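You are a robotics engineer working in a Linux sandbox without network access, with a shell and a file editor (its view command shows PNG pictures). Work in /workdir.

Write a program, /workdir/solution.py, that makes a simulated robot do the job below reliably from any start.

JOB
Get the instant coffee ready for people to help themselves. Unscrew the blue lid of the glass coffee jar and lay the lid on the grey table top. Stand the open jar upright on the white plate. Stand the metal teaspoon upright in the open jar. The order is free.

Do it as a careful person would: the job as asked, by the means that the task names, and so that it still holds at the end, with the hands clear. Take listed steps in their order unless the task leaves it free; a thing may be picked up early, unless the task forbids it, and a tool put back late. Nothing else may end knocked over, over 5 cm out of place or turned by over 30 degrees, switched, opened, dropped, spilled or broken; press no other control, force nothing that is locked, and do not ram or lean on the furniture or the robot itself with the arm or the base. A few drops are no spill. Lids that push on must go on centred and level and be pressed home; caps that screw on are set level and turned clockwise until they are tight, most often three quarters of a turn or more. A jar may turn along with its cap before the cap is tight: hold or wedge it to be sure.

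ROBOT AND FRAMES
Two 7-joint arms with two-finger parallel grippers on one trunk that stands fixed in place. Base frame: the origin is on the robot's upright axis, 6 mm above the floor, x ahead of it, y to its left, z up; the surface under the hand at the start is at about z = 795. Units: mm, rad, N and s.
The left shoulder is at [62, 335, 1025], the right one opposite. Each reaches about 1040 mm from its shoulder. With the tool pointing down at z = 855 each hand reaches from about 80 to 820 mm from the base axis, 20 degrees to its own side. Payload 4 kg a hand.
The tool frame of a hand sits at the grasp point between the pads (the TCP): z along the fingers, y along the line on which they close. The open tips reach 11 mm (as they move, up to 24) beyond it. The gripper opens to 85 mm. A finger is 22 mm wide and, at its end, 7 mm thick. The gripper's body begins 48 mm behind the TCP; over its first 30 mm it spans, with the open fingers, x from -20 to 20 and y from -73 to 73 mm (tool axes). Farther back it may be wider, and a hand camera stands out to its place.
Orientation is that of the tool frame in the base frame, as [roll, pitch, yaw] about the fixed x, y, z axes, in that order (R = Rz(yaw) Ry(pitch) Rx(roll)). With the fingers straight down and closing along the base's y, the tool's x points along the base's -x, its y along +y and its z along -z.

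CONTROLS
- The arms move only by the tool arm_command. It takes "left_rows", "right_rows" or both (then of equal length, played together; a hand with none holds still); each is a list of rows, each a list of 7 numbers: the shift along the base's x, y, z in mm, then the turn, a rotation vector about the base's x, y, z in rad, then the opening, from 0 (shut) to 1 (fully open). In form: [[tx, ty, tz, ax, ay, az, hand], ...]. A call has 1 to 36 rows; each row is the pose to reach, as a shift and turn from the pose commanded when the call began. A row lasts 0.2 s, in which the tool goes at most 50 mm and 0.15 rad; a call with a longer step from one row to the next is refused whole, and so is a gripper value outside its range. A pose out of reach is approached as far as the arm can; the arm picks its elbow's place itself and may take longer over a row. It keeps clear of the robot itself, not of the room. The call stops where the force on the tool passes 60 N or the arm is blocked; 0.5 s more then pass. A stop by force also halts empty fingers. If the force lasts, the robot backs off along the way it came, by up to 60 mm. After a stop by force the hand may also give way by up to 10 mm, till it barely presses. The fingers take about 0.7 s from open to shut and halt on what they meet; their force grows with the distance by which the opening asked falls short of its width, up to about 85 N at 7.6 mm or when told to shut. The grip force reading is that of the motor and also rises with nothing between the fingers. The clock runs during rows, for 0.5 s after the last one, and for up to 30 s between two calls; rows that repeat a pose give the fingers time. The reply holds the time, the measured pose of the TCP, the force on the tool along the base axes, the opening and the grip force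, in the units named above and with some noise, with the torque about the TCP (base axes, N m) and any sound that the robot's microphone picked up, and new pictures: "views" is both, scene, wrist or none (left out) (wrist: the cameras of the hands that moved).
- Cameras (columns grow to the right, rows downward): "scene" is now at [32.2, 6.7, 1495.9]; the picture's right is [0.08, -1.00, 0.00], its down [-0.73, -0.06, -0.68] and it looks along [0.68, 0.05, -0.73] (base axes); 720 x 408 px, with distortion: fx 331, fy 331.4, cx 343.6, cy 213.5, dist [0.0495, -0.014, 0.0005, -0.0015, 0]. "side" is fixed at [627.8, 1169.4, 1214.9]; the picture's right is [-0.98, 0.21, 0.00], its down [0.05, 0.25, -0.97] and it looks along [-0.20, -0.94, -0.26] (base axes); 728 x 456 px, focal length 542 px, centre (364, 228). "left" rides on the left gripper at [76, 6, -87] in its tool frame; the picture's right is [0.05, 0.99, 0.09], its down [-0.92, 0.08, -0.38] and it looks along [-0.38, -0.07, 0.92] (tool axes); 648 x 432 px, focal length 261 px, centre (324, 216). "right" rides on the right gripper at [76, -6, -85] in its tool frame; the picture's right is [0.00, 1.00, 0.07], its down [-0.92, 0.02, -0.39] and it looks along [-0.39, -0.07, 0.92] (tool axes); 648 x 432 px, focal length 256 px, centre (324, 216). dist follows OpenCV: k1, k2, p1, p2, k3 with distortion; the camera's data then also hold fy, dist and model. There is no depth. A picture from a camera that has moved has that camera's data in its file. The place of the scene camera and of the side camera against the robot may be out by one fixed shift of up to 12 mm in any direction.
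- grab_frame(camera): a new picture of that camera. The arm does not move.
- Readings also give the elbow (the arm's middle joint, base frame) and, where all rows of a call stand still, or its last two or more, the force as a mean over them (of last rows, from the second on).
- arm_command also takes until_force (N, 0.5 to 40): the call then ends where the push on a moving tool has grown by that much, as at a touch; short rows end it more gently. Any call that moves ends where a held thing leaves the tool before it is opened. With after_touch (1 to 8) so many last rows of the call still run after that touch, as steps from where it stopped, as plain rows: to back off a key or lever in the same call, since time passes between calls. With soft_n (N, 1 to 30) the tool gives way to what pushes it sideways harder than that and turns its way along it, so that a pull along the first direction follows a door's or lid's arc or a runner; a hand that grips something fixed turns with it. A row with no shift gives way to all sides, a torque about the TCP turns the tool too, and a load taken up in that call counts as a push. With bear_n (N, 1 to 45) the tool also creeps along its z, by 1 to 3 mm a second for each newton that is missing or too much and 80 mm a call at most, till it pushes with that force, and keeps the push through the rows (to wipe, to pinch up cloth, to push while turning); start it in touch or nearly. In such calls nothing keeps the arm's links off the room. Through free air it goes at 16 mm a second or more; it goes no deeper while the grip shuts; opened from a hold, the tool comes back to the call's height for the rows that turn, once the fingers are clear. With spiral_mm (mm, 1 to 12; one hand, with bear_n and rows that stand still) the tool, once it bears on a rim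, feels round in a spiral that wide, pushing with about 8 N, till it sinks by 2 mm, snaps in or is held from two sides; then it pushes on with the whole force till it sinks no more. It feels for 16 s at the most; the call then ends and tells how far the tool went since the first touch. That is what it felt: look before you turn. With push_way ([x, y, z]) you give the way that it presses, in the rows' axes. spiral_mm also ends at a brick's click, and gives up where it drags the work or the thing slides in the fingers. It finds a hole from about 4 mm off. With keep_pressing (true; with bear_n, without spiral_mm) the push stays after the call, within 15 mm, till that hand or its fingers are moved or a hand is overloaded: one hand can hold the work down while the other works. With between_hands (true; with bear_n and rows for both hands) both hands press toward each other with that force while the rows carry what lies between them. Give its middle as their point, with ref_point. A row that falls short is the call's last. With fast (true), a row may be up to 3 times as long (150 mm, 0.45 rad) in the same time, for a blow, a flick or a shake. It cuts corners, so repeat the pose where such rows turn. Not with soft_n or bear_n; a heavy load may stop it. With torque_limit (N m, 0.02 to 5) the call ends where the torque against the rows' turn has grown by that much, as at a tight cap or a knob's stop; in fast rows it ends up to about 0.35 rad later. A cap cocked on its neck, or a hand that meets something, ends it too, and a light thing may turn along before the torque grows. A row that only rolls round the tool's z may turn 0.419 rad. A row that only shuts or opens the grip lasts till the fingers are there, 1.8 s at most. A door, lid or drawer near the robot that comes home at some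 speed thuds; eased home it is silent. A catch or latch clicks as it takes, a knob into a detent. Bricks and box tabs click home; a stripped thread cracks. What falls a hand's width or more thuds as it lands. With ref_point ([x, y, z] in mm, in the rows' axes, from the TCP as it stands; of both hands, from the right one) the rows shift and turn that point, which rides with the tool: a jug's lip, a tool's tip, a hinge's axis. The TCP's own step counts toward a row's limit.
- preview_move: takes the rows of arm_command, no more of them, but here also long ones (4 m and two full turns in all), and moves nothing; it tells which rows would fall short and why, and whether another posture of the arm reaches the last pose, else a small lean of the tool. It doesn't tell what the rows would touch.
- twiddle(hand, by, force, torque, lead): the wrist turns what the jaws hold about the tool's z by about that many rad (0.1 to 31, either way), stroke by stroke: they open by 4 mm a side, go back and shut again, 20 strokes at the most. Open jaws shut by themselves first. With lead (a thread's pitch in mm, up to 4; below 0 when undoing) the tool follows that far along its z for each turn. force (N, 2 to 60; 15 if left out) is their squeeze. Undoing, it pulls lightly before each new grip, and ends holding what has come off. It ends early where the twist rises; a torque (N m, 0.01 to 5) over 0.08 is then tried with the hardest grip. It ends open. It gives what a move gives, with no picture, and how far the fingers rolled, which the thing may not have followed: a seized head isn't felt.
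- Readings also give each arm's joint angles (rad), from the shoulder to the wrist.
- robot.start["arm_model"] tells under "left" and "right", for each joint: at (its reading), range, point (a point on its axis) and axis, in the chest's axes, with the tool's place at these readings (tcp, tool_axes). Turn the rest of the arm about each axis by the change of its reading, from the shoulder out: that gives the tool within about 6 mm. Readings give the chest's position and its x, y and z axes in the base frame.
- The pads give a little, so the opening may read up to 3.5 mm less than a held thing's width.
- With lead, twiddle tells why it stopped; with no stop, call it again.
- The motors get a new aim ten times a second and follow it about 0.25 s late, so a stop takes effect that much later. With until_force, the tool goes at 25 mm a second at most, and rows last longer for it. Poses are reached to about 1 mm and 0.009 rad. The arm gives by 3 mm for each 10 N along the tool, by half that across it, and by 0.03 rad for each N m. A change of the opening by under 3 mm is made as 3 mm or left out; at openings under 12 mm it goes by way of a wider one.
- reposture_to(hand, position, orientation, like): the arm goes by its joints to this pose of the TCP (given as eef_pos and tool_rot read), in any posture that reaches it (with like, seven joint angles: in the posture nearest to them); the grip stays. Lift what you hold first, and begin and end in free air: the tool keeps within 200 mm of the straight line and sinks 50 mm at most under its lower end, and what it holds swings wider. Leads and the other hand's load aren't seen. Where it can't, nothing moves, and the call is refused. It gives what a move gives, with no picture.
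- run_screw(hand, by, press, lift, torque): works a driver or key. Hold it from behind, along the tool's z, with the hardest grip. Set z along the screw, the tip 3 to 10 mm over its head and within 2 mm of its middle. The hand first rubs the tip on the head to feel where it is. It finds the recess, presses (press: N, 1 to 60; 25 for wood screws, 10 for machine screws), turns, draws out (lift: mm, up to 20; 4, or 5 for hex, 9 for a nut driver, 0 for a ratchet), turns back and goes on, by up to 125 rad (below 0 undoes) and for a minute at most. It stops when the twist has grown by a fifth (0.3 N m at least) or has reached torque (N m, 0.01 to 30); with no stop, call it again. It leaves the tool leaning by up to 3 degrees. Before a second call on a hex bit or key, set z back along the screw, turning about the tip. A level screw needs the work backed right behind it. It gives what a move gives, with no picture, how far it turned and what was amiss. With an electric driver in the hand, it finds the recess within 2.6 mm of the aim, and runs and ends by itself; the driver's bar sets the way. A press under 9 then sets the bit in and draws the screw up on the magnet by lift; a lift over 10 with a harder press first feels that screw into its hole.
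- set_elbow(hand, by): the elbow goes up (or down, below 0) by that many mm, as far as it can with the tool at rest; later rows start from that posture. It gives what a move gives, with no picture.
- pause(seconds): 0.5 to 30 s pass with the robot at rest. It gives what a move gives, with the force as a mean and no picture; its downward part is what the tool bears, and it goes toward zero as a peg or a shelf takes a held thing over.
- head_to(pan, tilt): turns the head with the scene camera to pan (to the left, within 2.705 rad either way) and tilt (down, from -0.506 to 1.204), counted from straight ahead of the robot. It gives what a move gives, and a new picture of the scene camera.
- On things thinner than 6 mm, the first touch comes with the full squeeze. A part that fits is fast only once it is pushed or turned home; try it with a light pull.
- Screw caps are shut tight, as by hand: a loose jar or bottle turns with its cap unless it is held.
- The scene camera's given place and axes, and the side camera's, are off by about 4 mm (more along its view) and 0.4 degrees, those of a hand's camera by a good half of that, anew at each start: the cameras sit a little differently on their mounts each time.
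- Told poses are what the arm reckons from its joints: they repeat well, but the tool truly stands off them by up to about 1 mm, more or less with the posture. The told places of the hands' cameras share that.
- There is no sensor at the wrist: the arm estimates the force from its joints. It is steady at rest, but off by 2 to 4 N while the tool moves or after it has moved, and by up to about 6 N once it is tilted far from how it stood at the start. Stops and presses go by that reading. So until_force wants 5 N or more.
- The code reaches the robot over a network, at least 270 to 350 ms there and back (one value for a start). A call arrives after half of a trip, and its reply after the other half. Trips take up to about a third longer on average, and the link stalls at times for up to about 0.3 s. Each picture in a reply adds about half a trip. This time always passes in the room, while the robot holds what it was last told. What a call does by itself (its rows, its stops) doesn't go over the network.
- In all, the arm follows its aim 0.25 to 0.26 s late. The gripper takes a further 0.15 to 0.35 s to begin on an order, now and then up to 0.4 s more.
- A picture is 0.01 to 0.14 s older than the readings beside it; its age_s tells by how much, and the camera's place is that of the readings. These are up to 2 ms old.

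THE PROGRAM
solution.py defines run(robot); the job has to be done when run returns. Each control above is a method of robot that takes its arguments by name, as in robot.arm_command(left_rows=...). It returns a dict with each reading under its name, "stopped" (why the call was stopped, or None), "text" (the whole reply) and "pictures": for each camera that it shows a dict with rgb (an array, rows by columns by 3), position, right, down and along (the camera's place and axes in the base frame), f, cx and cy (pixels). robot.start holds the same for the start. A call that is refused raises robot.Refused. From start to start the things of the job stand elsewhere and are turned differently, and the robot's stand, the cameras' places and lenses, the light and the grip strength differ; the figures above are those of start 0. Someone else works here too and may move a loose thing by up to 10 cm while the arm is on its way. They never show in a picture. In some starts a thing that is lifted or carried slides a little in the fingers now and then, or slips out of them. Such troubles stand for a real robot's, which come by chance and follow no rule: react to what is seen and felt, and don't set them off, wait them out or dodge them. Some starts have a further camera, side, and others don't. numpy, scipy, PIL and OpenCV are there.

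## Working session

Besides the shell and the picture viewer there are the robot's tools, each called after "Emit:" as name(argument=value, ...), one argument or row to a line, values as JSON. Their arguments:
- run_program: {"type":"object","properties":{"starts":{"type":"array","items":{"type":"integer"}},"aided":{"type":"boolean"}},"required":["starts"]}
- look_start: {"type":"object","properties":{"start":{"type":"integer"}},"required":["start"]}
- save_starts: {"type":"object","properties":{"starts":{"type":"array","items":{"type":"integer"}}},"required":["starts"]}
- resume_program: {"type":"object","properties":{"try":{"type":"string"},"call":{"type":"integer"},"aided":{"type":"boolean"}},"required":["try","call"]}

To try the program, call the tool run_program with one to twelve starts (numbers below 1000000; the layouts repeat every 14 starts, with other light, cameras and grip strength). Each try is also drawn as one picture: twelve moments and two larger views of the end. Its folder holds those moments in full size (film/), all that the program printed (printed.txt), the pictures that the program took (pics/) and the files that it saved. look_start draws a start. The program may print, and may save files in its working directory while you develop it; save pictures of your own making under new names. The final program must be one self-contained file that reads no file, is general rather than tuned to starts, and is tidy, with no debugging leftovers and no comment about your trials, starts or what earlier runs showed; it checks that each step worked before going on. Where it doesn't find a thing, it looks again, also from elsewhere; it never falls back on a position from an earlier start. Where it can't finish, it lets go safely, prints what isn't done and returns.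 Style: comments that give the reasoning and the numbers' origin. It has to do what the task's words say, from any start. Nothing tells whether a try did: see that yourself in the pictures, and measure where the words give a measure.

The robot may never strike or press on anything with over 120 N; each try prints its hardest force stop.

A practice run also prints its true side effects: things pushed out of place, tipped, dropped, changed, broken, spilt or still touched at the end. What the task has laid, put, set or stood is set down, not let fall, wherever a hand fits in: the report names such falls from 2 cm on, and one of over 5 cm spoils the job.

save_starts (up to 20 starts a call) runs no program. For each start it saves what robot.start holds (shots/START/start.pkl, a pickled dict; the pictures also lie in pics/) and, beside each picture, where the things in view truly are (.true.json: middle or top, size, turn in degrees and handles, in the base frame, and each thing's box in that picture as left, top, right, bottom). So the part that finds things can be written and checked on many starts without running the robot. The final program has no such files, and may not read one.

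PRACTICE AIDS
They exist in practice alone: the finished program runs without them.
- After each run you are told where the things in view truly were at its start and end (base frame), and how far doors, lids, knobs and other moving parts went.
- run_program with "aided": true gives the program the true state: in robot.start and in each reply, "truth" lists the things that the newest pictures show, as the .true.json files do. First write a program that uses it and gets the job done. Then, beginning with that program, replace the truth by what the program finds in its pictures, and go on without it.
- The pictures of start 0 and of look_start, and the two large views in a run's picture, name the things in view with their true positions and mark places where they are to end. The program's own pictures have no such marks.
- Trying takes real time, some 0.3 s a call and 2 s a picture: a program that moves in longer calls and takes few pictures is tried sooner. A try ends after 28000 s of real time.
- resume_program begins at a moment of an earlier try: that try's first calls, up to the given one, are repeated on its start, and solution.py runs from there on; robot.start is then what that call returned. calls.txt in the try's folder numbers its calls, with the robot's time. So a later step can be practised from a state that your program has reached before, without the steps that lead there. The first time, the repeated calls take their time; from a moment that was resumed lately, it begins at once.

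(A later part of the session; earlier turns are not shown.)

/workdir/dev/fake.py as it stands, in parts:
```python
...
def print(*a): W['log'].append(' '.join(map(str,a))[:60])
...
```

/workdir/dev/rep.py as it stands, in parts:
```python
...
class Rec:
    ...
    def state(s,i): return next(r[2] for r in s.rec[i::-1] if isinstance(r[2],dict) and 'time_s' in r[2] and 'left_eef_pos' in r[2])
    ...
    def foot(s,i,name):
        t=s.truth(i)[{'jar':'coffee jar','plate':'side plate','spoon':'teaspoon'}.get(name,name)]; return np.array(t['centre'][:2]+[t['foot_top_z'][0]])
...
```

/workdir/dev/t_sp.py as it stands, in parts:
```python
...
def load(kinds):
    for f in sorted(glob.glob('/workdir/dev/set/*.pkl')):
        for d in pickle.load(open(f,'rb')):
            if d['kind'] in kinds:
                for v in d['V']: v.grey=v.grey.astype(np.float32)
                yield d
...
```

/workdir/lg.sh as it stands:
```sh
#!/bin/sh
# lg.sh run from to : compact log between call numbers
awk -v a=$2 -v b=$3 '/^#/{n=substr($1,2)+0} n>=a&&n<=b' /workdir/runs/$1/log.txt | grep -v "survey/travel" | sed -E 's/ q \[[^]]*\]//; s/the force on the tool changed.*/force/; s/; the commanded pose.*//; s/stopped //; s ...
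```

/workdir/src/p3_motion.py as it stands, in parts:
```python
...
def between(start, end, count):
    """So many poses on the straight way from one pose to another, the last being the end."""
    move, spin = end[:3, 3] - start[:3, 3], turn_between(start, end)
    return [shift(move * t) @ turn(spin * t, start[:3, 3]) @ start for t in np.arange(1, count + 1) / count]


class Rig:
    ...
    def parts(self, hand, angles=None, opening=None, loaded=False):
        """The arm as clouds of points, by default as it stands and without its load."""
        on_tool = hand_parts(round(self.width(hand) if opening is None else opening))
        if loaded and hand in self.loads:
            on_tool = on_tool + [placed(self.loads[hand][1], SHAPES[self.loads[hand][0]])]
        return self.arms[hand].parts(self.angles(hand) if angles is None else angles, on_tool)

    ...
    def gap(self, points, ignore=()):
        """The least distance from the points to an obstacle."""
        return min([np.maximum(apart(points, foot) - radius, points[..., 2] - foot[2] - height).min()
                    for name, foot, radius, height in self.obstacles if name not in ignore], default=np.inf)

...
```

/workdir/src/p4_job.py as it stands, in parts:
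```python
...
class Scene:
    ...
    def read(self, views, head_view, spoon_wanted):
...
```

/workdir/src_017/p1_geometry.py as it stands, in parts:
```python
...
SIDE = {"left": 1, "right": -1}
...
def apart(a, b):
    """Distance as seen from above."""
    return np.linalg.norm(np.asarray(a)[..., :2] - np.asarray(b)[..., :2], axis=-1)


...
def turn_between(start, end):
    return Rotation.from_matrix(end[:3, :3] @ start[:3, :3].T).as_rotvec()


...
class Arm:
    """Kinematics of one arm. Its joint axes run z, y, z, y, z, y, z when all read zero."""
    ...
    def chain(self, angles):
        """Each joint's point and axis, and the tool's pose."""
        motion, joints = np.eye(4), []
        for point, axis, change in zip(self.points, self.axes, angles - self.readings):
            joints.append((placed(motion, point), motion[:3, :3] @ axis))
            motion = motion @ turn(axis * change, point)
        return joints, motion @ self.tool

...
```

```bash
cd /workdir && ./lg.sh 020_start37 135 200 240 | grep  "TRUTH teaspoon\|^spoons\|CLOSE\|close_in/travel\|release/grip" | sed -E 's/F \[[^]]*\]//' | cut -c1-140 | tail -14; echo; ./lg.sh 020_start38 36 432 260 | grep  "STOP\|TRUTH\|^SURVEY\|plan_jar\|CLOSE plate\|carry_jar/move\|take/grip" | sed -E 's/F \[[^]]*\]//; s/; spoon.*//' | cut -c1-175 | uniq | head -50
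```

```text
#148 t427 stand_spoon/release/grip L [594.1 286.6 1125.4]  w 20.10 0 heard=thud
 TRUTH teaspoon (587 317 804) -42 176
#149 t429 clear_hands/release/grip R [490.6 -448.7 1194.8]  w 85.20 0.10 
#151 t434 clear_hands/release/grip L [490.4 448.9 1195.5]  w 85.20 0 
spoons (([439.6 383.2] 86.78 0.63) ([515.4 -159.5] 89.73 0.37) ([585.8 316.8] -47.28 0.35))
#169 t478 reach_spoon/close_in/travel R [435.4 384. 907.5]  w 85.20 0 
spoons (([440.8 409.2] 92.86 0.36) ([563.4 388.9] 60.80 0.12) ([346.9 404.9] 82.21 0.05))
#171 t485 reach_spoon/close_in/travel R [514.6 -166.8 903.5]  w 85.20 0 
spoons (([514.8 -163.5] 80.42 0.21) ([409.2 -129.6] 83.01 0.06) ([430. -70.8] -6.45 0.01))
spoons (([439.2 390. ] 87.85 0.54) ([503.6 -157.5] -91.34 0.38) ([588.2 318. ] -42.27 0.31))
#191 t536 reach_spoon/close_in/travel R [434.7 389.6 908.7]  w 85.20 0.10 
spoons (([438. 385.2] 90 0.29) ([570.8 398. ] 52.66 0.15) ([352.3 413.3] 81.49 0.06))
#193 t542 reach_spoon/close_in/travel R [502.8 -148.5 903.5]  w 85.20 0 
spoons (([516. -169.6] 87.22 0.33) ([413.5 -134.3] 74.42 0.08))

 TRUTH lid (630 41 984) 72 2
 TRUTH lid (630 41 1008) 72 2
 TRUTH lid (677 180 1008) 72 2
 TRUTH lid (753 130 819) 55 0
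#40 t137 set_jar_down/feel/move R [628.4 36.9 866.1]  w 72.50 55.70 STOP in row 3 (right hand): force
 TRUTH coffee jar (628 36 881) 82 0
 TRUTH coffee jar (655 51 881) 118 0
SURVEY z 797 jar [657. 50.5 797. ] err [2. -0.5 -2. ]; lid [755. 130.2 804. ] err [2. 0.2 -2. ]; plate [752. 166. 797.] err [1. 0. -2.]
SURVEY z 797 jar [656.5 50.5 797. ] err [1.5 -0.5 -2. ]; lid [755. 130.2 804.2] err [2. 0.2 -1.8]; plate [752. 166. 797.] err [1. 0. -2.]
SURVEY z 797 jar [654.5 54. 797. ] err [-0.5 3. -2. ]; lid [755. 130.2 804. ] err [2. 0.2 -2. ]; plate [754. 166. 797.] err [3. 0. -2.]
SURVEY z 797 jar [656.5 51. 797. ] err [1.5 0. -2. ]; lid [755. 130.8 803.8] err [2. 0.8 -2.2]; plate [752. 166. 797.] err [1. 0. -2.]
SURVEY z 797 jar [657. 50.5 797. ] err [2. -0.5 -2. ]; lid [755. 130.5 803.8] err [2. 0.5 -2.2]; plate [754. 166. 797.] err [3. 0. -2.]
SURVEY z 797 jar [656. 51.5 797. ] err [1. 0.5 -2. ]; lid [755. 130.8 803.8] err [2. 0.8 -2.2]; plate [754. 166. 797.] err [3. 0. -2.]
SURVEY z 797 jar [657.5 50. 797. ] err [2.5 -1. -2. ]; lid [755. 130.2 804.2] err [2. 0.2 -1.8]; plate [754. 166. 797.] err [3. 0. -2.]
SURVEY z 797 jar [657. 50.5 797. ] err [2. -0.5 -2. ]; lid [755. 130.8 804. ] err [2. 0.8 -2. ]; plate [754. 166. 797.] err [3. 0. -2.]
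SURVEY z 797 jar [657. 50.5 797. ] err [2. -0.5 -2. ]; lid [755. 130.8 803.8] err [2. 0.8 -2.2]; plate [754. 166. 797.] err [3. 0. -2.]
plan_jar left -1.14 ([754. 166. 803.])
 TRUTH coffee jar (642 29 881) 125 0
 TRUTH requisition form (481 -11 800) None None
SURVEY z 797 jar [642. 31. 797.] err [0. 2. -2.]; lid [755.2 130.2 803.8] err [2.2 0.2 -2.2]; plate [752. 166. 797.] err [1. 0. -2.]
plan_jar left -1.17 ([752. 166. 803.])
#224 t572 take_jar/take/grip L [640.5 33.4 863.8]  w 73.30 61.60 
#225 t575 jar_to_plate/carry_jar/move L [640.7 32.9 996.8]  w 73.30 61.50 
 TRUTH coffee jar (643 29 1014) 126 0
#226 t580 jar_to_plate/carry_jar/move L [749.4 170.5 1001.9]  w 73.30 61.30 
 TRUTH coffee jar (752 167 1019) 143 0
CLOSE plate [752. 166. 797.] err [1. 0. -2.]
 TRUTH coffee jar (754 165 948) 144 4
#230 t597 set_jar_down/feel/move L [749.8 169.9 898.2]  w 72.50 57.20 STOP in row 20 (left hand): force
 TRUTH coffee jar (753 165 915) 144 3
#231 t598 set_jar_down/feel/move L [749.4 170.4 898.2]  w 72.50 58 STOP in row 4 (left hand): force
 TRUTH coffee jar (749 177 910) 144 12
 TRUTH lid (756 126 819) 55 0
 TRUTH coffee jar (736 186 887) 143 0
 TRUTH side plate (756 159 809) 44 0
 TRUTH lid (772 123 819) 51 0
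SURVEY z 797 jar [737. 186.5 803. ] err [1. 0.5 -3. ]; lid [773.8 123.5 803.5] err [1.8 0.5 -2.5]; plate [758. 158. 797.] err [2. -1. -2.]
plan_jar left -0.91 ([758. 158. 803.])
#259 t672 take_jar/take/grip L [732.9 190. 868.9]  w 72.90 62.30 
#260 t674 jar_to_plate/carry_jar/move L [733.6 190.5 906.9]  w 72.90 62.50 
 TRUTH coffee jar (737 187 925) 143 0
#261 t676 jar_to_plate/carry_jar/move L [753.7 160.1 906.5]  w 72.90 61.60 
 TRUTH coffee jar (757 157 925) 152 0
CLOSE plate [758. 158. 797.] err [2. -1. -2.]
#264 t684 set_jar_down/feel/move L [754.9 160.1 894.7]  w 72.90 62 STOP in row 10 (left hand): force
 TRUTH coffee jar (758 157 913) 152 0
#265 t685 set_jar_down/feel/move L [754.6 160.1 894.7]  w 72.90 63 STOP in row 4 (left hand): force
 TRUTH coffee jar (753 168 911) 154 10
 TRUTH coffee jar (723 192 893) 154 26
 TRUTH side plate (761 152 809) 45 0
```

View /workdir/runs/020_start38/film.png

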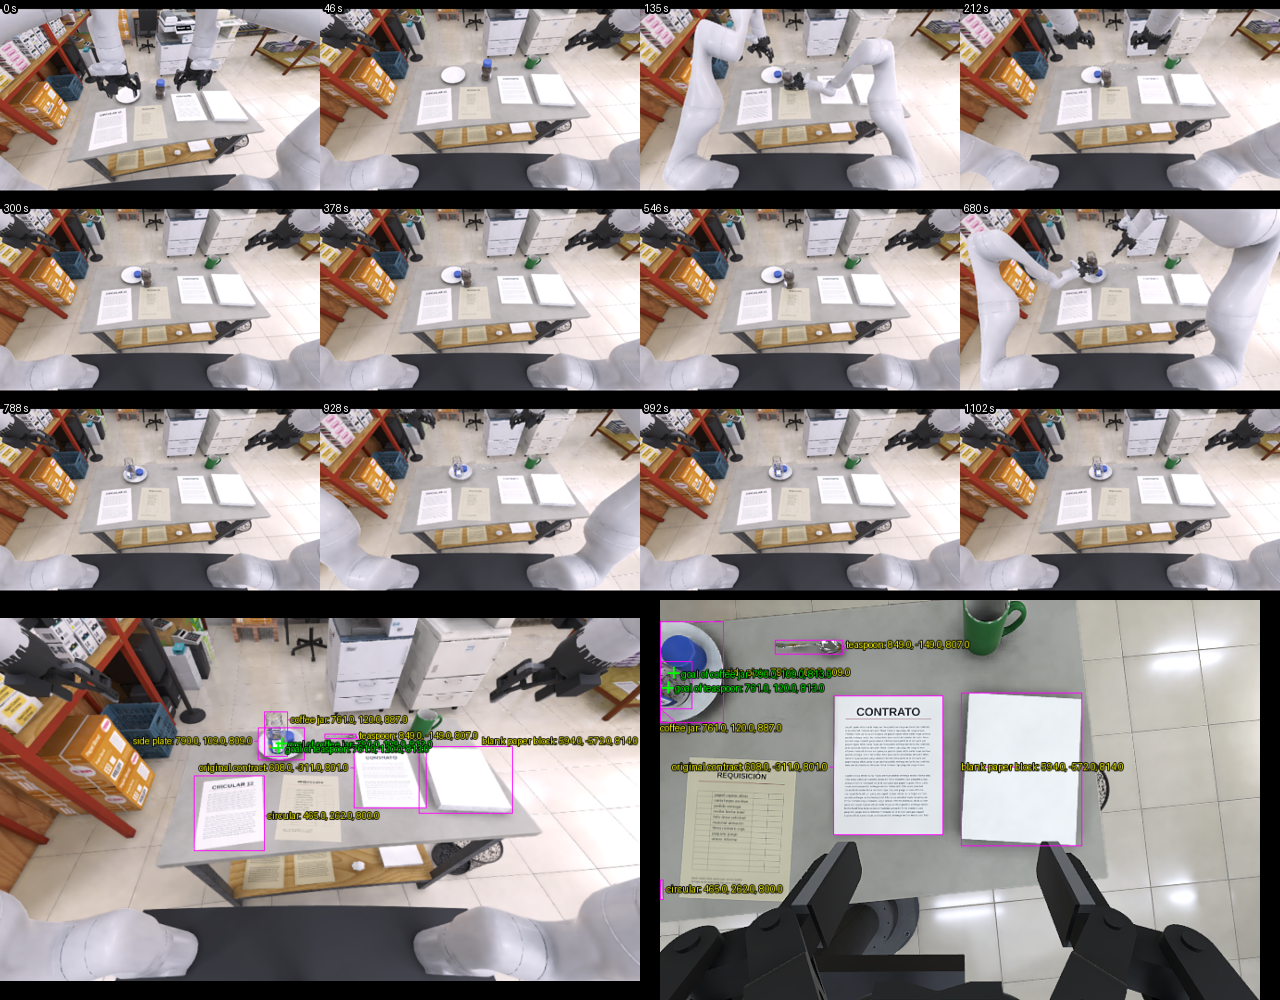

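```bash
cd /workdir && ./lg.sh 020_start38 24 45 200 | grep -v "^jar\|^lid\|pic " | cut -c1-140; echo; ./lg.sh 020_start35 34 44 200 | grep -v "^jar\|^lid\|pic " | cut -c1-140
```

```text
CLOSE jar [726.5 -101.5 797. ] err [3.5 1.5 -2. ]
#25 t79 take_jar/move R [724.4 -104.9 862.5] F [0.9 3.9 -5.7] w 85.30 0 
#26 t81 take_jar/take/grip R [724. -104.7 862.5] F [0.4 4. -4.6] w 73.50 61.60 
#27 t83 carry_jar/move R [724.2 -105.1 900.7] F [1.3 4.7 -11.5] w 73.30 61.40 
 TRUTH coffee jar (724 -103 919) 71 0
 TRUTH lid (724 -103 991) 71 0
#28 t87 carry_jar/move R [627.3 36.9 900.2] F [1.7 3.6 -11.4] w 72.50 56.20 
 TRUTH coffee jar (628 40 916) 82 3
 TRUTH lid (630 43 988) 82 3
#29 t92 set_jar_down/feel/move R [628.6 36.7 866.3] F [2. 5.2 -8. ] w 72.50 56.60 STOP in row 20 (right hand): force
 TRUTH coffee jar (629 40 882) 82 2
 TRUTH lid (631 42 954) 82 2
#30 t95 unscrew/close_in/travel L [628.7 39.2 1032. ] F [0.1 1.7 -2.5] w 85.30 0.10 
CLOSE lid [629.2 45.2 938. ] err [-1.8 2.2 -1. ]
#32 t97 unscrew/move L [629.4 45.4 992.6] F [-0.4 -0.2 0.7] w 85.30 0.10 
#33 t100 unscrew/move L [629.8 45.5 962.5] F [0.5 0.6 -1.2] w 85.30 0 
#34 t128 unscrew L [629. 42.2 974.9] F [-0.7 2. -2.8] w 65.50 61.70 STOP it has come off its thread and is still held
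 TRUTH lid (630 41 964) 72 2
#35 t129 unscrew/take/grip L [629. 42.2 974.7] F [-0.6 1.8 -2.8] w 65.50 62.10 
#36 t131 unscrew/move L [629.5 42.2 995.6] F [0.4 0.9 -0.9] w 65.50 61.80 
 TRUTH lid (630 41 984) 72 2
#37 t132 unscrew/move L [628.8 41.8 1019.1] F [-0.9 -0.6 -0.4] w 65.50 62.20 
 TRUTH lid (630 41 1008) 72 2
#38 t134 lay_lid/move L [676.4 180.9 1018.9] F [-0.9 0.6 0.7] w 65.50 15.20 
 TRUTH lid (677 180 1008) 72 2
#39 t135 lay_lid/release/grip L [676.8 181.2 1019.6] F [-1.6 1.6 -1.6] w 85.30 0.10 heard=thud
 TRUTH lid (753 130 819) 55 0
#40 t137 set_jar_down/feel/move R [628.4 36.9 866.1] F [1.9 3.6 -9.3] w 72.50 55.70 STOP in row 3 (right hand): force
#41 t139 clear_hands/release/grip R [628.4 36.9 866.2] F [1.6 3.8 -6.5] w 84.80 0.10 
 TRUTH coffee jar (628 36 881) 82 0
#42 t141 clear_hands/move R [597. -35.9 878.2] F [1.1 4.3 -5.7] w 84.80 0 
#43 t150 clear_hands/travel L [490.8 449.2 1195.5] F [-2.2 0.2 -2.3] w 85.30 0 
#44 t159 clear_hands/travel R [490.5 -448.7 1195.3] F [2.1 3.5 -1.7] w 84.80 0.10 
 TRUTH coffee jar (655 51 881) 118 0

#34 t121 unscrew/move R [639.5 -32.5 1017. ] F [-0.5 0.9 -1.6] w 65.90 42.30 
 TRUTH lid (639 -33 1007) -49 1
#35 t123 lay_lid/move R [429.9 99.4 1016.8] F [-1.5 0.1 -1.4] w 65.30 0.10 
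 TRUTH lid (422 97 946) -70 4
#36 t125 lay_lid/release/grip R [429.5 99.7 1016.7] F [-1.6 0.4 -1.3] w 85.10 0.10 heard=thud
 TRUTH lid (430 96 813) -122 0
#37 t127 set_jar_down/feel/move L [638.1 -28. 865.2] F [1.9 0.4 -2.7] w 73.90 42.60 STOP in row 4 (left hand): force
#38 t128 clear_hands/release/grip L [638. -28. 865.3] F [2. 0.2 -2.6] w 85.10 0.10 
#39 t130 clear_hands/move L [612.6 47.8 879.2] F [2.8 -0.5 -2.5] w 85.10 0.10 
#40 t137 clear_hands/travel R [490.5 -448.7 1195.1] F [0. 0.1 -0.1] w 85.10 0 
#41 t148 clear_hands/travel L [462.7 437. 1259.3] F [0.4 0.3 -0.6] w 85.10 0.10 
 TRUTH coffee jar (684 -72 882) -90 0
 TRUTH side plate (724 97 810) 37 0
#42 t149 clear_hands/travel L [490.3 448.5 1194.4] F [0.1 0.2 0.9] w 85.10 0 
```

```bash
cd /workdir && cat > dev/t_tr.py <<'EOF'
exec(open('/workdir/dev/rep.py').read())
np.set_printoptions(precision=2)
def chk(R,i,verbose=True):
    k=R.rec[i][1]; h=k['hand']; a=np.array(R.state(i-1)[h+'_joint angles']); b=np.array(R.state(i)[h+'_joint angles']); R.rig.state=R.state(i-1)
    J=R.foot(i-1,'jar'); P=R.foot(i-1,'plate'); out=[]
    for ob in (('jar',J,40,167),('plate',P,100,20)):
        R.rig.obstacles=[ob]; out.append(np.array([R.rig.gap(np.vstack(R.rig.parts(h,q))) for q in np.linspace(a,b,21)]).round())
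    if verbose: print(R.name,i,h,a,b,np.array(k['like']),R.state(i)['time_s']-R.state(i-1)['time_s']); print(out[0][:12],out[1][:12]); print(R.rec[i][2]['text'][:400])
    return out
if __name__=='__main__':
  for n,i in (('020_start38',44),('020_start35',41)): chk(Rec(n),i)
EOF
python dev/t_tr.py; ls runs/020_start35/film; grep -h "clear_hands/travel" runs/019_start3[478]/log.txt | sed -E 's/F \[[^]]*\]//' | cut -c1-150 | head; cat runs/020_start35/printed.txt
```

```text
020_start38 44 right [-0.08  1.06 -0.14  1.91  1.22 -1.24 -0.11] [-0.42 -0.02 -0.02  1.52 -0.2   1.18  0.44] [-0.4  -0.02 -0.    1.52 -0.2   1.18  0.44] 8.400000000000006
[ 38.  32.  57. 103. 154. 196. 237. 272. 301. 325. 348. 369.] [134. 147. 153. 175. 210. 252. 298. 339. 372. 399. 425. 448.]
time_s: 158.8
left_eef_pos: [490.8, 449.2, 1195.5]
left_tool_rot: [-3.14, -0.496, 0.0]
left_ft_force: [-0.3, -0.8, -0.8]
left_moment: [0.13, -0.05, 0.05]
left_grip_width: 85.3
left_grasp_force: 0.2
left_joint angles: [-0.262, -0.019, 0.136, 1.518, -0.197, 1.185, 0.431]
left_elbow: [51.9, 332.8, 1445.9]
right_eef_pos: [490.5, -448.7, 1195.3]
right_tool_rot: [3.138, -0.503, 0.002]
right_ft_force: [2
020_start35 41 left [-0.08  1.06 -0.09  1.78  1.37 -1.25 -0.27] [-0.35 -0.17  0.04  1.52 -0.18  1.17  0.42] [-0.4  -0.17  0.    1.52 -0.2   1.18  0.44] 10.800000000000011
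[ 42.  38.  66. 114. 166. 207. 248. 277. 304. 328. 349. 368.] [ 45.  33.  48.  67.  85. 107. 132. 158. 185. 212. 237. 260.]
time_s: 147.8
left_eef_pos: [462.7, 437.0, 1259.3]
left_tool_rot: [-3.065, -0.639, -0.037]
left_ft_force: [0.4, 0.3, -0.6]
left_moment: [-0.07, -0.01, 0.01]
left_grip_width: 85.1
left_grasp_force: 0.1
left_joint angles: [-0.351, -0.171, 0.035, 1.525, -0.185, 1.173, 0.417]
left_elbow: [-9.1, 311.1, 1439.0]
right_eef_pos: [490.5, -448.8, 1195.1]
right_tool_rot: [-3.138, -0.497, 0.002]
right_ft_force
00_0s.png
01_26s.png
02_44s.png
03_85s.png
04_130s.png
05_177s.png
06_201s.png
07_242s.png
08_291s.png
09_352s.png
10_414s.png
11_462s.png
#2 t9 clear_hands/travel R [ 490.8 -448.4 1195. ]  w 85.10 0.10 q [-0.3 -0.   0.1  1.5 -0.2  1.2  0.4] 
#3 t16 clear_hands/travel L [ 490.4  449.2 1194.9]  w 85.10 0.20 q [-0.1 -0.   0.3  1.5 -0.2  1.2  0.4] 
#23 t78 clear_hands/travel L [ 490.9  448.5 1195.4]  w 85.10 0.00 q [-0.4 -0.  -0.   1.5 -0.2  1.2  0.4] 
#71 t248 clear_hands/travel R [ 490.3 -449.4 1194.9]  w 84.80 0.00 q [-0.3 -0.   0.1  1.5 -0.2  1.2  0.4] 
#72 t250 clear_hands/travel L [ 691.2  379.9 1098. ]  w 85.10 0.10 q [-0.5  0.7  0.1  1.8  1.3 -1.4 -0.4] 
#73 t260 clear_hands/travel L [ 490.   449.1 1195.2]  w 85.10 0.10 q [-0.3 -0.   0.1  1.5 -0.2  1.2  0.4] 
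#121 t382 clear_hands/travel R [ 490.5 -448.8 1194.8]  w 40.00 0.00 q [-0.3 -0.   0.1  1.5 -0.2  1.2  0.4] 
#123 t387 clear_hands/travel L [ 490.3  449.4 1195.2]  w 10.10 0.10 q [-0.3 -0.   0.1  1.5 -0.2  1.2  0.4] 
#2 t9 clear_hands/travel L [ 490.5  448.7 1195.1]  w 85.20 0.10 q [-0.  -0.   0.4  1.5 -0.2  1.2  0.4] 
#3 t16 clear_hands/travel R [ 490.8 -448.6 1195. ]  w 85.20 0.00 q [-0.3 -0.   0.1  1.5 -0.2  1.2  0.4] 
Setback: HOOK dropped the lid
Done: the lid lies on the table, and the jar stands on the plate with the spoon in it.
calls 170 real 1085 cpu 50
```

```bash
cd /workdir && cat > dev/t_tr2.py <<'EOF'
exec(open('/workdir/dev/off.py').read())
np.set_printoptions(precision=2)
D=[]
for f in sorted(glob.glob('/workdir/runs/0*/rec.pkl')):
    name=f.split('/')[-2]
    if name<'016': continue
    rec=pickle.load(open(f,'rb')); st=rec[0][2]
    if 'arm_model' not in st: continue
    arms={h:Arm(st,h) for h in SIDE}; prev=st
    for i,(c,k,o) in enumerate(rec):
        if not isinstance(o,dict): continue
        if c=='reposture_to':
            h=k['hand']; a=np.array(prev[h+'_joint angles']); b=np.array(o[h+'_joint angles']); A=arms[h]
            if o['stopped']:
                g=np.array(k['like']); print('STOP',name,i,'share',(b-a)/(g-a),'of',g-a)
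            else:
                P=np.array([A.chain(q)[1][:3,3] for q in np.linspace(a,b,21)]); w=P[-1]-P[0]; s=np.clip((P-P[0])@w/max(w@w,1),0,1)
                dev=np.linalg.norm(P-P[0]-s[:,None]*w,axis=1).max(); dev2=np.linalg.norm(P-np.linspace(P[0],P[-1],21),axis=1).max()
                D.append((name,i,o['time_s']-tprev,np.abs(b-a).max(),np.linalg.norm(np.diff(P,axis=0),axis=1).sum(),dev,dev2,min(P[0,2],P[-1,2])-P[:,2].min(),a[5]*b[5]<0,P[0,2],P[-1,2],b-a))
        if 'left_eef_pos' in o: prev=o
        if 'time_s' in o: tprev=o['time_s']
pickle.dump(D,open('/tmp/D.pkl','wb'))
F=[d for d in D if d[8]]; print(len(D),len(F))
for d in sorted(F,key=lambda d:d[5])[::3]+[d for d in F if (d[0],d[1]) in(('020_start38',44),('020_start35',41))]: print('%s %d t%.1f dq%.2f len%.0f dev%.0f/%.0f sink%.0f z%.0f>%.0f'%(d[:8]+d[9:11]))
N=[d for d in D if not d[8]]; print('noflip')
for d in sorted(N,key=lambda d:-d[5])[:6]+sorted(N,key=lambda d:-d[7])[:4]: print('%s %d t%.1f dq%.2f len%.0f dev%.0f/%.0f sink%.0f z%.0f>%.0f'%(d[:8]+d[9:11]))
EOF
python dev/t_tr2.py
```

```text
STOP 016_start24 98 share [ 1.08  1.   -0.7   0.99  0.96  1.08  0.97] of [-0.43 -0.11  0.03  0.58 -1.13 -0.29  1.  ]
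STOP 016_start25 35 share [0.92 0.93 0.93 0.95 0.94 0.94 0.96] of [ 0.38 -0.34  0.52  1.39 -0.44 -0.93 -2.85]
STOP 016_start25 81 share [0.29 0.29 0.69 0.3  1.16 0.3  1.72] of [-0.77  0.47  0.04 -1.29 -0.02  0.61  0.01]
STOP 017_start25 106 share [ 0.75  0.92 -1.    1.18  0.86  0.59  0.79] of [ 1.2  -0.18  0.03  0.1   0.45  0.29 -1.2 ]
STOP 019_start35 78 share [  1.09  -0.43 -29.33  -0.11   0.14  -0.55   0.45] of [ 0.17 -0.17 -0.    0.69 -1.09 -0.35 -1.08]
STOP 019_start39 81 share [0.64 0.96 0.54 0.94 0.91 0.94 0.69] of [-0.07 -0.55 -0.04  1.49 -1.14 -0.7   0.29]
STOP 019_start40 130 share [0.26 0.94 1.21 0.65 0.67 0.68 0.82] of [-0.29  0.08  0.11 -1.32  1.11  0.9  -0.4 ]
STOP 019_start42 161 share [-0.36  0.05  1.46  0.05  0.    0.03  0.11] of [-0.18 -0.34  0.04  1.05 -1.15 -0.53 -2.13]
STOP 020_start37 107 share [1.79 1.78 5.25 1.11 0.86 2.   0.85] of [ 0.03 -0.12 -0.02  0.61 -1.13 -0.29  2.68]
STOP 020_start43 112 share [ 0.15 -0.22 -4.06  0.21  0.47 -0.27  1.09] of [-0.21 -0.11 -0.02  0.58 -1.1  -0.29 -0.53]
2371 111
016_start24 73 t5.3 dq1.49 len631 dev162/162 sink32 z922>1195
020_start38 270 t7.8 dq2.33 len608 dev214/230 sink5 z1252>1194
019_start36 21 t24.3 dq2.51 len641 dev241/242 sink4 z1195>963
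019_start40 93 t8.2 dq2.47 len709 dev256/256 sink0 z889>1195
019_start34 21 t25.4 dq2.38 len816 dev259/270 sink0 z1195>896
020_start35 88 t17.6 dq2.44 len830 dev263/276 sink0 z1195>887
019_start40 41 t20.7 dq2.40 len850 dev265/277 sink0 z1195>878
020_start38 362 t19.5 dq2.45 len758 dev267/272 sink0 z1195>891
019_start40 23 t8.6 dq2.40 len855 dev269/283 sink0 z878>1196
020_start42 21 t27.9 dq2.44 len793 dev270/279 sink0 z1194>882
017_start28 44 t20.9 dq2.46 len792 dev271/279 sink0 z1195>882
020_start38 364 t8.8 dq2.45 len773 dev274/281 sink0 z891>1196
019_start41 75 t8.8 dq2.67 len653 dev275/280 sink0 z1087>1195
019_start36 53 t8.0 dq2.39 len843 dev277/291 sink0 z883>1196
020_start38 44 t8.4 dq2.41 len869 dev278/294 sink2 z878>1195
019_start42 133 t8.8 dq2.57 len653 dev279/280 sink0 z1060>1195
020_start36 53 t8.0 dq2.39 len848 dev279/293 sink0 z879>1195
017_start32 25 t9.1 dq2.53 len750 dev281/297 sink0 z965>1195
019_start41 23 t8.9 dq2.42 len882 dev283/303 sink0 z890>1196
017_start25 57 t9.7 dq2.75 len687 dev285/306 sink0 z1056>1195
020_start38 308 t20.5 dq2.49 len775 dev286/289 sink0 z1195>892
020_start38 21 t26.5 dq2.52 len814 dev289/298 sink0 z1195>885
019_start42 116 t18.6 dq2.64 len926 dev289/347 sink21 z1195>940
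020_start38 290 t9.0 dq2.51 len775 dev290/294 sink0 z891>1195
017_start25 21 t25.2 dq2.48 len844 dev291/304 sink0 z1195>883
020_start38 344 t9.6 dq2.50 len788 dev293/298 sink0 z891>1196
019_start37 21 t24.7 dq2.50 len911 dev298/319 sink0 z1195>879
016_start21 108 t8.9 dq2.69 len817 dev300/302 sink3 z883>1196
020_start37 50 t10.7 dq2.72 len711 dev304/305 sink0 z1045>1195
016_start21 79 t8.9 dq2.70 len825 dev306/308 sink0 z883>1195
016_start21 93 t19.2 dq2.75 len823 dev310/312 sink2 z1194>890
016_start21 64 t17.8 dq2.75 len821 dev311/313 sink3 z1195>889
016_start25 17 t26.6 dq2.73 len876 dev315/322 sink0 z1195>883
017_start33 51 t9.5 dq2.93 len961 dev316/380 sink11 z937>1195
020_start43 21 t28.0 dq2.62 len877 dev318/338 sink13 z1196>890
016_start23 17 t23.6 dq2.74 len944 dev324/340 sink3 z1195>878
016_start25 43 t9.8 dq2.92 len937 dev337/368 sink8 z932>1196
020_start35 41 t10.8 dq2.42 len945 dev306/322 sink0 z879>1259
020_start38 44 t8.4 dq2.41 len869 dev278/294 sink2 z878>1195
noflip
020_start37 235 t16.3 dq1.36 len1035 dev216/226 sink0 z1196>908
020_start37 213 t16.8 dq1.34 len1018 dev212/220 sink0 z1196>908
020_start37 191 t16.2 dq1.36 len1017 dev211/220 sink0 z1195>909
020_start37 169 t16.4 dq1.34 len1012 dev210/219 sink0 z1195>907
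020_start37 257 t15.8 dq1.34 len1010 dev208/216 sink0 z1195>909
020_start41 166 t15.8 dq1.36 len891 dev172/178 sink0 z1195>917
019_start38 89 t4.8 dq1.31 len542 dev147/149 sink54 z979>1196
019_start41 131 t8.6 dq2.19 len347 dev64/70 sink51 z923>921
020_start43 2 t7.2 dq2.06 len266 dev71/78 sink42 z1216>1196
019_start43 2 t7.2 dq2.08 len267 dev71/78 sink42 z1216>1194
```

```bash
cd /workdir && cat > dev/t_tr3.py <<'EOF'
exec(open('/workdir/dev/off.py').read())
np.set_printoptions(precision=2)
for f in sorted(glob.glob('/workdir/runs/0*/rec.pkl')):
    name=f.split('/')[-2]
    if name<'016': continue
    rec=pickle.load(open(f,'rb')); st=rec[0][2]
    if 'arm_model' not in st: continue
    arms={h:Arm(st,h) for h in SIDE}; prev=st
    for i,(c,k,o) in enumerate(rec):
        if not isinstance(o,dict): continue
        if c=='reposture_to' and o['stopped']:
            h=k['hand']; A=arms[h]; a,b,g=[np.array(x) for x in (prev[h+'_joint angles'],o[h+'_joint angles'],k['like'])]
            Ta,Tb,Tg=[A.chain(q)[1] for q in (a,b,g)]; w=(Tg-Ta)[:3,3]; s=(Tb-Ta)[:3,3]@w/(w@w); off=(Tb-Ta)[:3,3]-s*w
            S=np.linspace(0,1,101); C=[Ta]+between(Ta,Tg,100); r=[np.linalg.norm(turn_between(p,Tb)) for p in C]
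            J=[A.chain(q)[1] for q in np.linspace(a,g,101)]; dj=[np.linalg.norm((p-Tb)[:3,3]) for p in J]; rj=[np.linalg.norm(turn_between(p,Tb)) for p in J]
            print(name,i,'len%.0f rot%.2f | line s%.2f off'%(np.linalg.norm(w),np.linalg.norm(turn_between(Ta,Tg)),s),off.round(),'slerp s%.2f err%.2f'%(S[np.argmin(r)],min(r)),'| joint s%.2f d%.0f, rot s%.2f err%.2f'%(S[np.argmin(dj)],min(dj),S[np.argmin(rj)],min(rj)))
        if 'left_eef_pos' in o: prev=o
EOF
python dev/t_tr3.py; python - <<'EOF'
import glob,os,re
# film frames that fall inside a flip move
import pickle
D=pickle.load(open('/tmp/D.pkl','rb'))
for d in D:
    if not d[8]: continue
    L=open(f'/workdir/runs/{d[0]}/calls.txt').read().split('\n'); T={int(l.split()[0]):float(l.split()[1]) for l in L if re.match(r'\d+ ',l)}
    t1=T[d[1]]; t0=t1-d[2]
    for f in os.listdir(f'/workdir/runs/{d[0]}/film'):
        t=int(f[3:-5])
        if t0+1<t<t1-1: print(d[0],d[1],f,round(t0),round(t1))
EOF
```

```text
016_start24 98 len36 rot0.84 | line s1.01 off [-0.  0.  1.] slerp s0.99 err0.00 | joint s1.00 d1, rot s0.99 err0.00
016_start25 35 len357 rot2.69 | line s0.96 off [-1.  9. -2.] slerp s0.95 err0.01 | joint s0.96 d1, rot s0.96 err0.02
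016_start25 81 len522 rot0.84 | line s0.27 off [ 32. -70.   5.] slerp s0.30 err0.03 | joint s0.30 d1, rot s0.30 err0.01
017_start25 106 len323 rot0.15 | line s0.82 off [ 21. -12.  -5.] slerp s0.74 err0.02 | joint s0.75 d2, rot s1.00 err0.04
019_start35 78 len328 rot1.83 | line s0.35 off [  6.   3. -18.] slerp s0.23 err0.13 | joint s0.27 d1, rot s0.23 err0.25
019_start39 81 len280 rot1.02 | line s0.97 off [4. 8. 3.] slerp s0.95 err0.02 | joint s0.95 d1, rot s0.96 err0.03
019_start40 130 len517 rot0.85 | line s0.49 off [ 59. -50.  11.] slerp s0.55 err0.26 | joint s0.57 d2, rot s0.66 err0.08
019_start42 161 len172 rot3.12 | line s0.13 off [ 1.  3. -8.] slerp s0.00 err0.20 | joint s0.08 d0, rot s0.06 err0.12
020_start37 107 len252 rot1.98 | line s0.88 off [-1. -0. -8.] slerp s0.85 err0.13 | joint s0.77 d2, rot s0.87 err0.24
020_start43 112 len121 rot1.68 | line s0.90 off [ -9.  -8. -18.] slerp s0.58 err0.17 | joint s0.59 d2, rot s0.61 err0.23
016_start20 17 02_37s.png 35 62
016_start21 17 02_38s.png 36 60
016_start21 64 06_193s.png 192 210
016_start23 17 02_38s.png 36 60
016_start24 17 02_38s.png 35 60
016_start25 17 02_38s.png 36 62
016_start26 17 02_37s.png 35 61
016_start27 17 02_36s.png 34 60
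017_start32 43 05_107s.png 105 124
019_start37 21 03_46s.png 44 69
019_start39 21 02_44s.png 42 66
019_start40 61 05_161s.png 159 180
019_start42 21 02_45s.png 42 67
020_start35 88 07_242s.png 240 258
020_start38 21 01_46s.png 44 70
020_start38 219 06_546s.png 544 562
020_start38 308 08_788s.png 786 806
020_start41 21 02_46s.png 44 74
020_start41 41 04_113s.png 112 134
020_start43 21 02_46s.png 43 71
```

```bash
cd /workdir && cat > dev/moves.py <<'EOF'
# things that moved while no hand held them
exec(open('/workdir/dev/off.py').read())
np.set_printoptions(precision=0)
for f in sorted(glob.glob('/workdir/runs/0*/rec.pkl')):
    name=f.split('/')[-2]
    if name<sys.argv[1]: continue
    rec=pickle.load(open(f,'rb')); st=rec[0][2]; prev=st; T={}; W={int(l.split()[0][1:]):l.split()[2] for l in open(f[:-7]+'log.txt') if l[0]=='#'}; lastflip=-9
    for i,(c,k,o) in enumerate(rec):
        if not isinstance(o,dict) or name=='020_start38' and i>224: continue
        cur=o if 'left_eef_pos' in o else prev
        if c=='reposture_to' and prev[k['hand']+'_joint angles'][5]*cur[k['hand']+'_joint angles'][5]<0: lastflip=i
        for t in o.get('truth') or []:
            n=t['name']; old=T.get(n); T[n]=(t,i)
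            if old and n in('coffee jar','side plate','teaspoon','mug','blank paper block') and apart(t['centre'],old[0]['centre'])>2.5:
                S=[r[2] for r in rec[old[1]-1:i+1] if isinstance(r[2],dict) and 'left_eef_pos' in r[2]]
                lo,hi={'coffee jar':(69,84),'teaspoon':(1,14)}.get(n,(0,0))
                if any(lo<s[h+'_grip_width']<hi for s in S for h in SIDE): continue
                print(name,f'{old[1]}-{i}',W.get(i,'')[-28:],n[-5:],np.subtract(t['centre'],old[0]['centre'])[:2],'dyaw%.0f'%(t['yaw']-old[0]['yaw']),'FLIP' if lastflip>old[1] else '')
        prev=cur
EOF
python dev/moves.py 016
```

```text
016_start21 78-79 clear_hands/travel e jar [10. -4.] dyaw0 FLIP
016_start21 107-108 clear_hands/travel e jar [-8. -8.] dyaw10 FLIP
016_start21 107-108 clear_hands/travel plate [-4. -4.] dyaw2 FLIP
016_start21 121-122 serve_jar/take_jar/travel e jar [13. -7.] dyaw15 FLIP
016_start21 137-138 serve_jar/take_jar/travel e jar [26. -3.] dyaw30 FLIP
016_start21 137-138 serve_jar/take_jar/travel plate [ 0. -8.] dyaw4 FLIP
016_start22 40-41 erve_jar/jar_to_plate/travel plate [-13. -44.] dyaw0 
016_start25 60-61 clear_hands/travel e jar [77. 49.] dyaw321 FLIP
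016_start27 68-69 serve_spoon/pick_spoon/move spoon [ -5. -38.] dyaw0 
016_start27 69-70 serve_spoon/pick_spoon/move spoon [ -2. -15.] dyaw0 
017_start25 164-165 pick_spoon/take/grip spoon [2. 2.] dyaw8 
017_start25 225-226 pick_spoon/take/grip spoon [1. 3.] dyaw-4 
017_start25 255-256 pick_spoon/take/grip spoon [-2. -2.] dyaw13 
017_start29 52-53 clear_hands/travel e jar [ 8. -5.] dyaw-6 FLIP
019_start34 20-21 serve_jar/take_jar/travel e jar [ -8. -21.] dyaw-6 FLIP
019_start36 75-76 serve_spoon/pick_spoon/move spoon [ 74. -17.] dyaw0 
019_start36 76-77 pick_spoon/feel/move spoon [ 0. 16.] dyaw-346 
019_start36 77-78 serve_spoon/pick_spoon/move spoon [3. 0.] dyaw0 
019_start40 20-21 serve_jar/take_jar/travel e jar [-11. -12.] dyaw-3 FLIP
019_start41 20-21 serve_jar/take_jar/travel e jar [ -1. -47.] dyaw-3 FLIP
019_start41 95-96 serve_spoon/pick_spoon/move spoon [ 20. -29.] dyaw1 
019_start41 96-97 serve_spoon/pick_spoon/move spoon [ 38. -52.] dyaw4 
020_start35 40-41 clear_hands/travel e jar [ 45. -40.] dyaw-10 FLIP
020_start35 40-41 clear_hands/travel plate [-22. -80.] dyaw1 FLIP
020_start38 43-44 clear_hands/travel e jar [27. 15.] dyaw36 FLIP
020_start38 198-199 serve_jar/take_jar/travel e jar [-13. -22.] dyaw7 FLIP
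020_start41 20-21 serve_jar/take_jar/travel e jar [-10. -75.] dyaw15 FLIP
020_start42 74-75 serve_spoon/pick_spoon/move spoon [-11. -40.] dyaw0 
020_start42 75-76 serve_spoon/pick_spoon/move spoon [-13. -44.] dyaw0 
```

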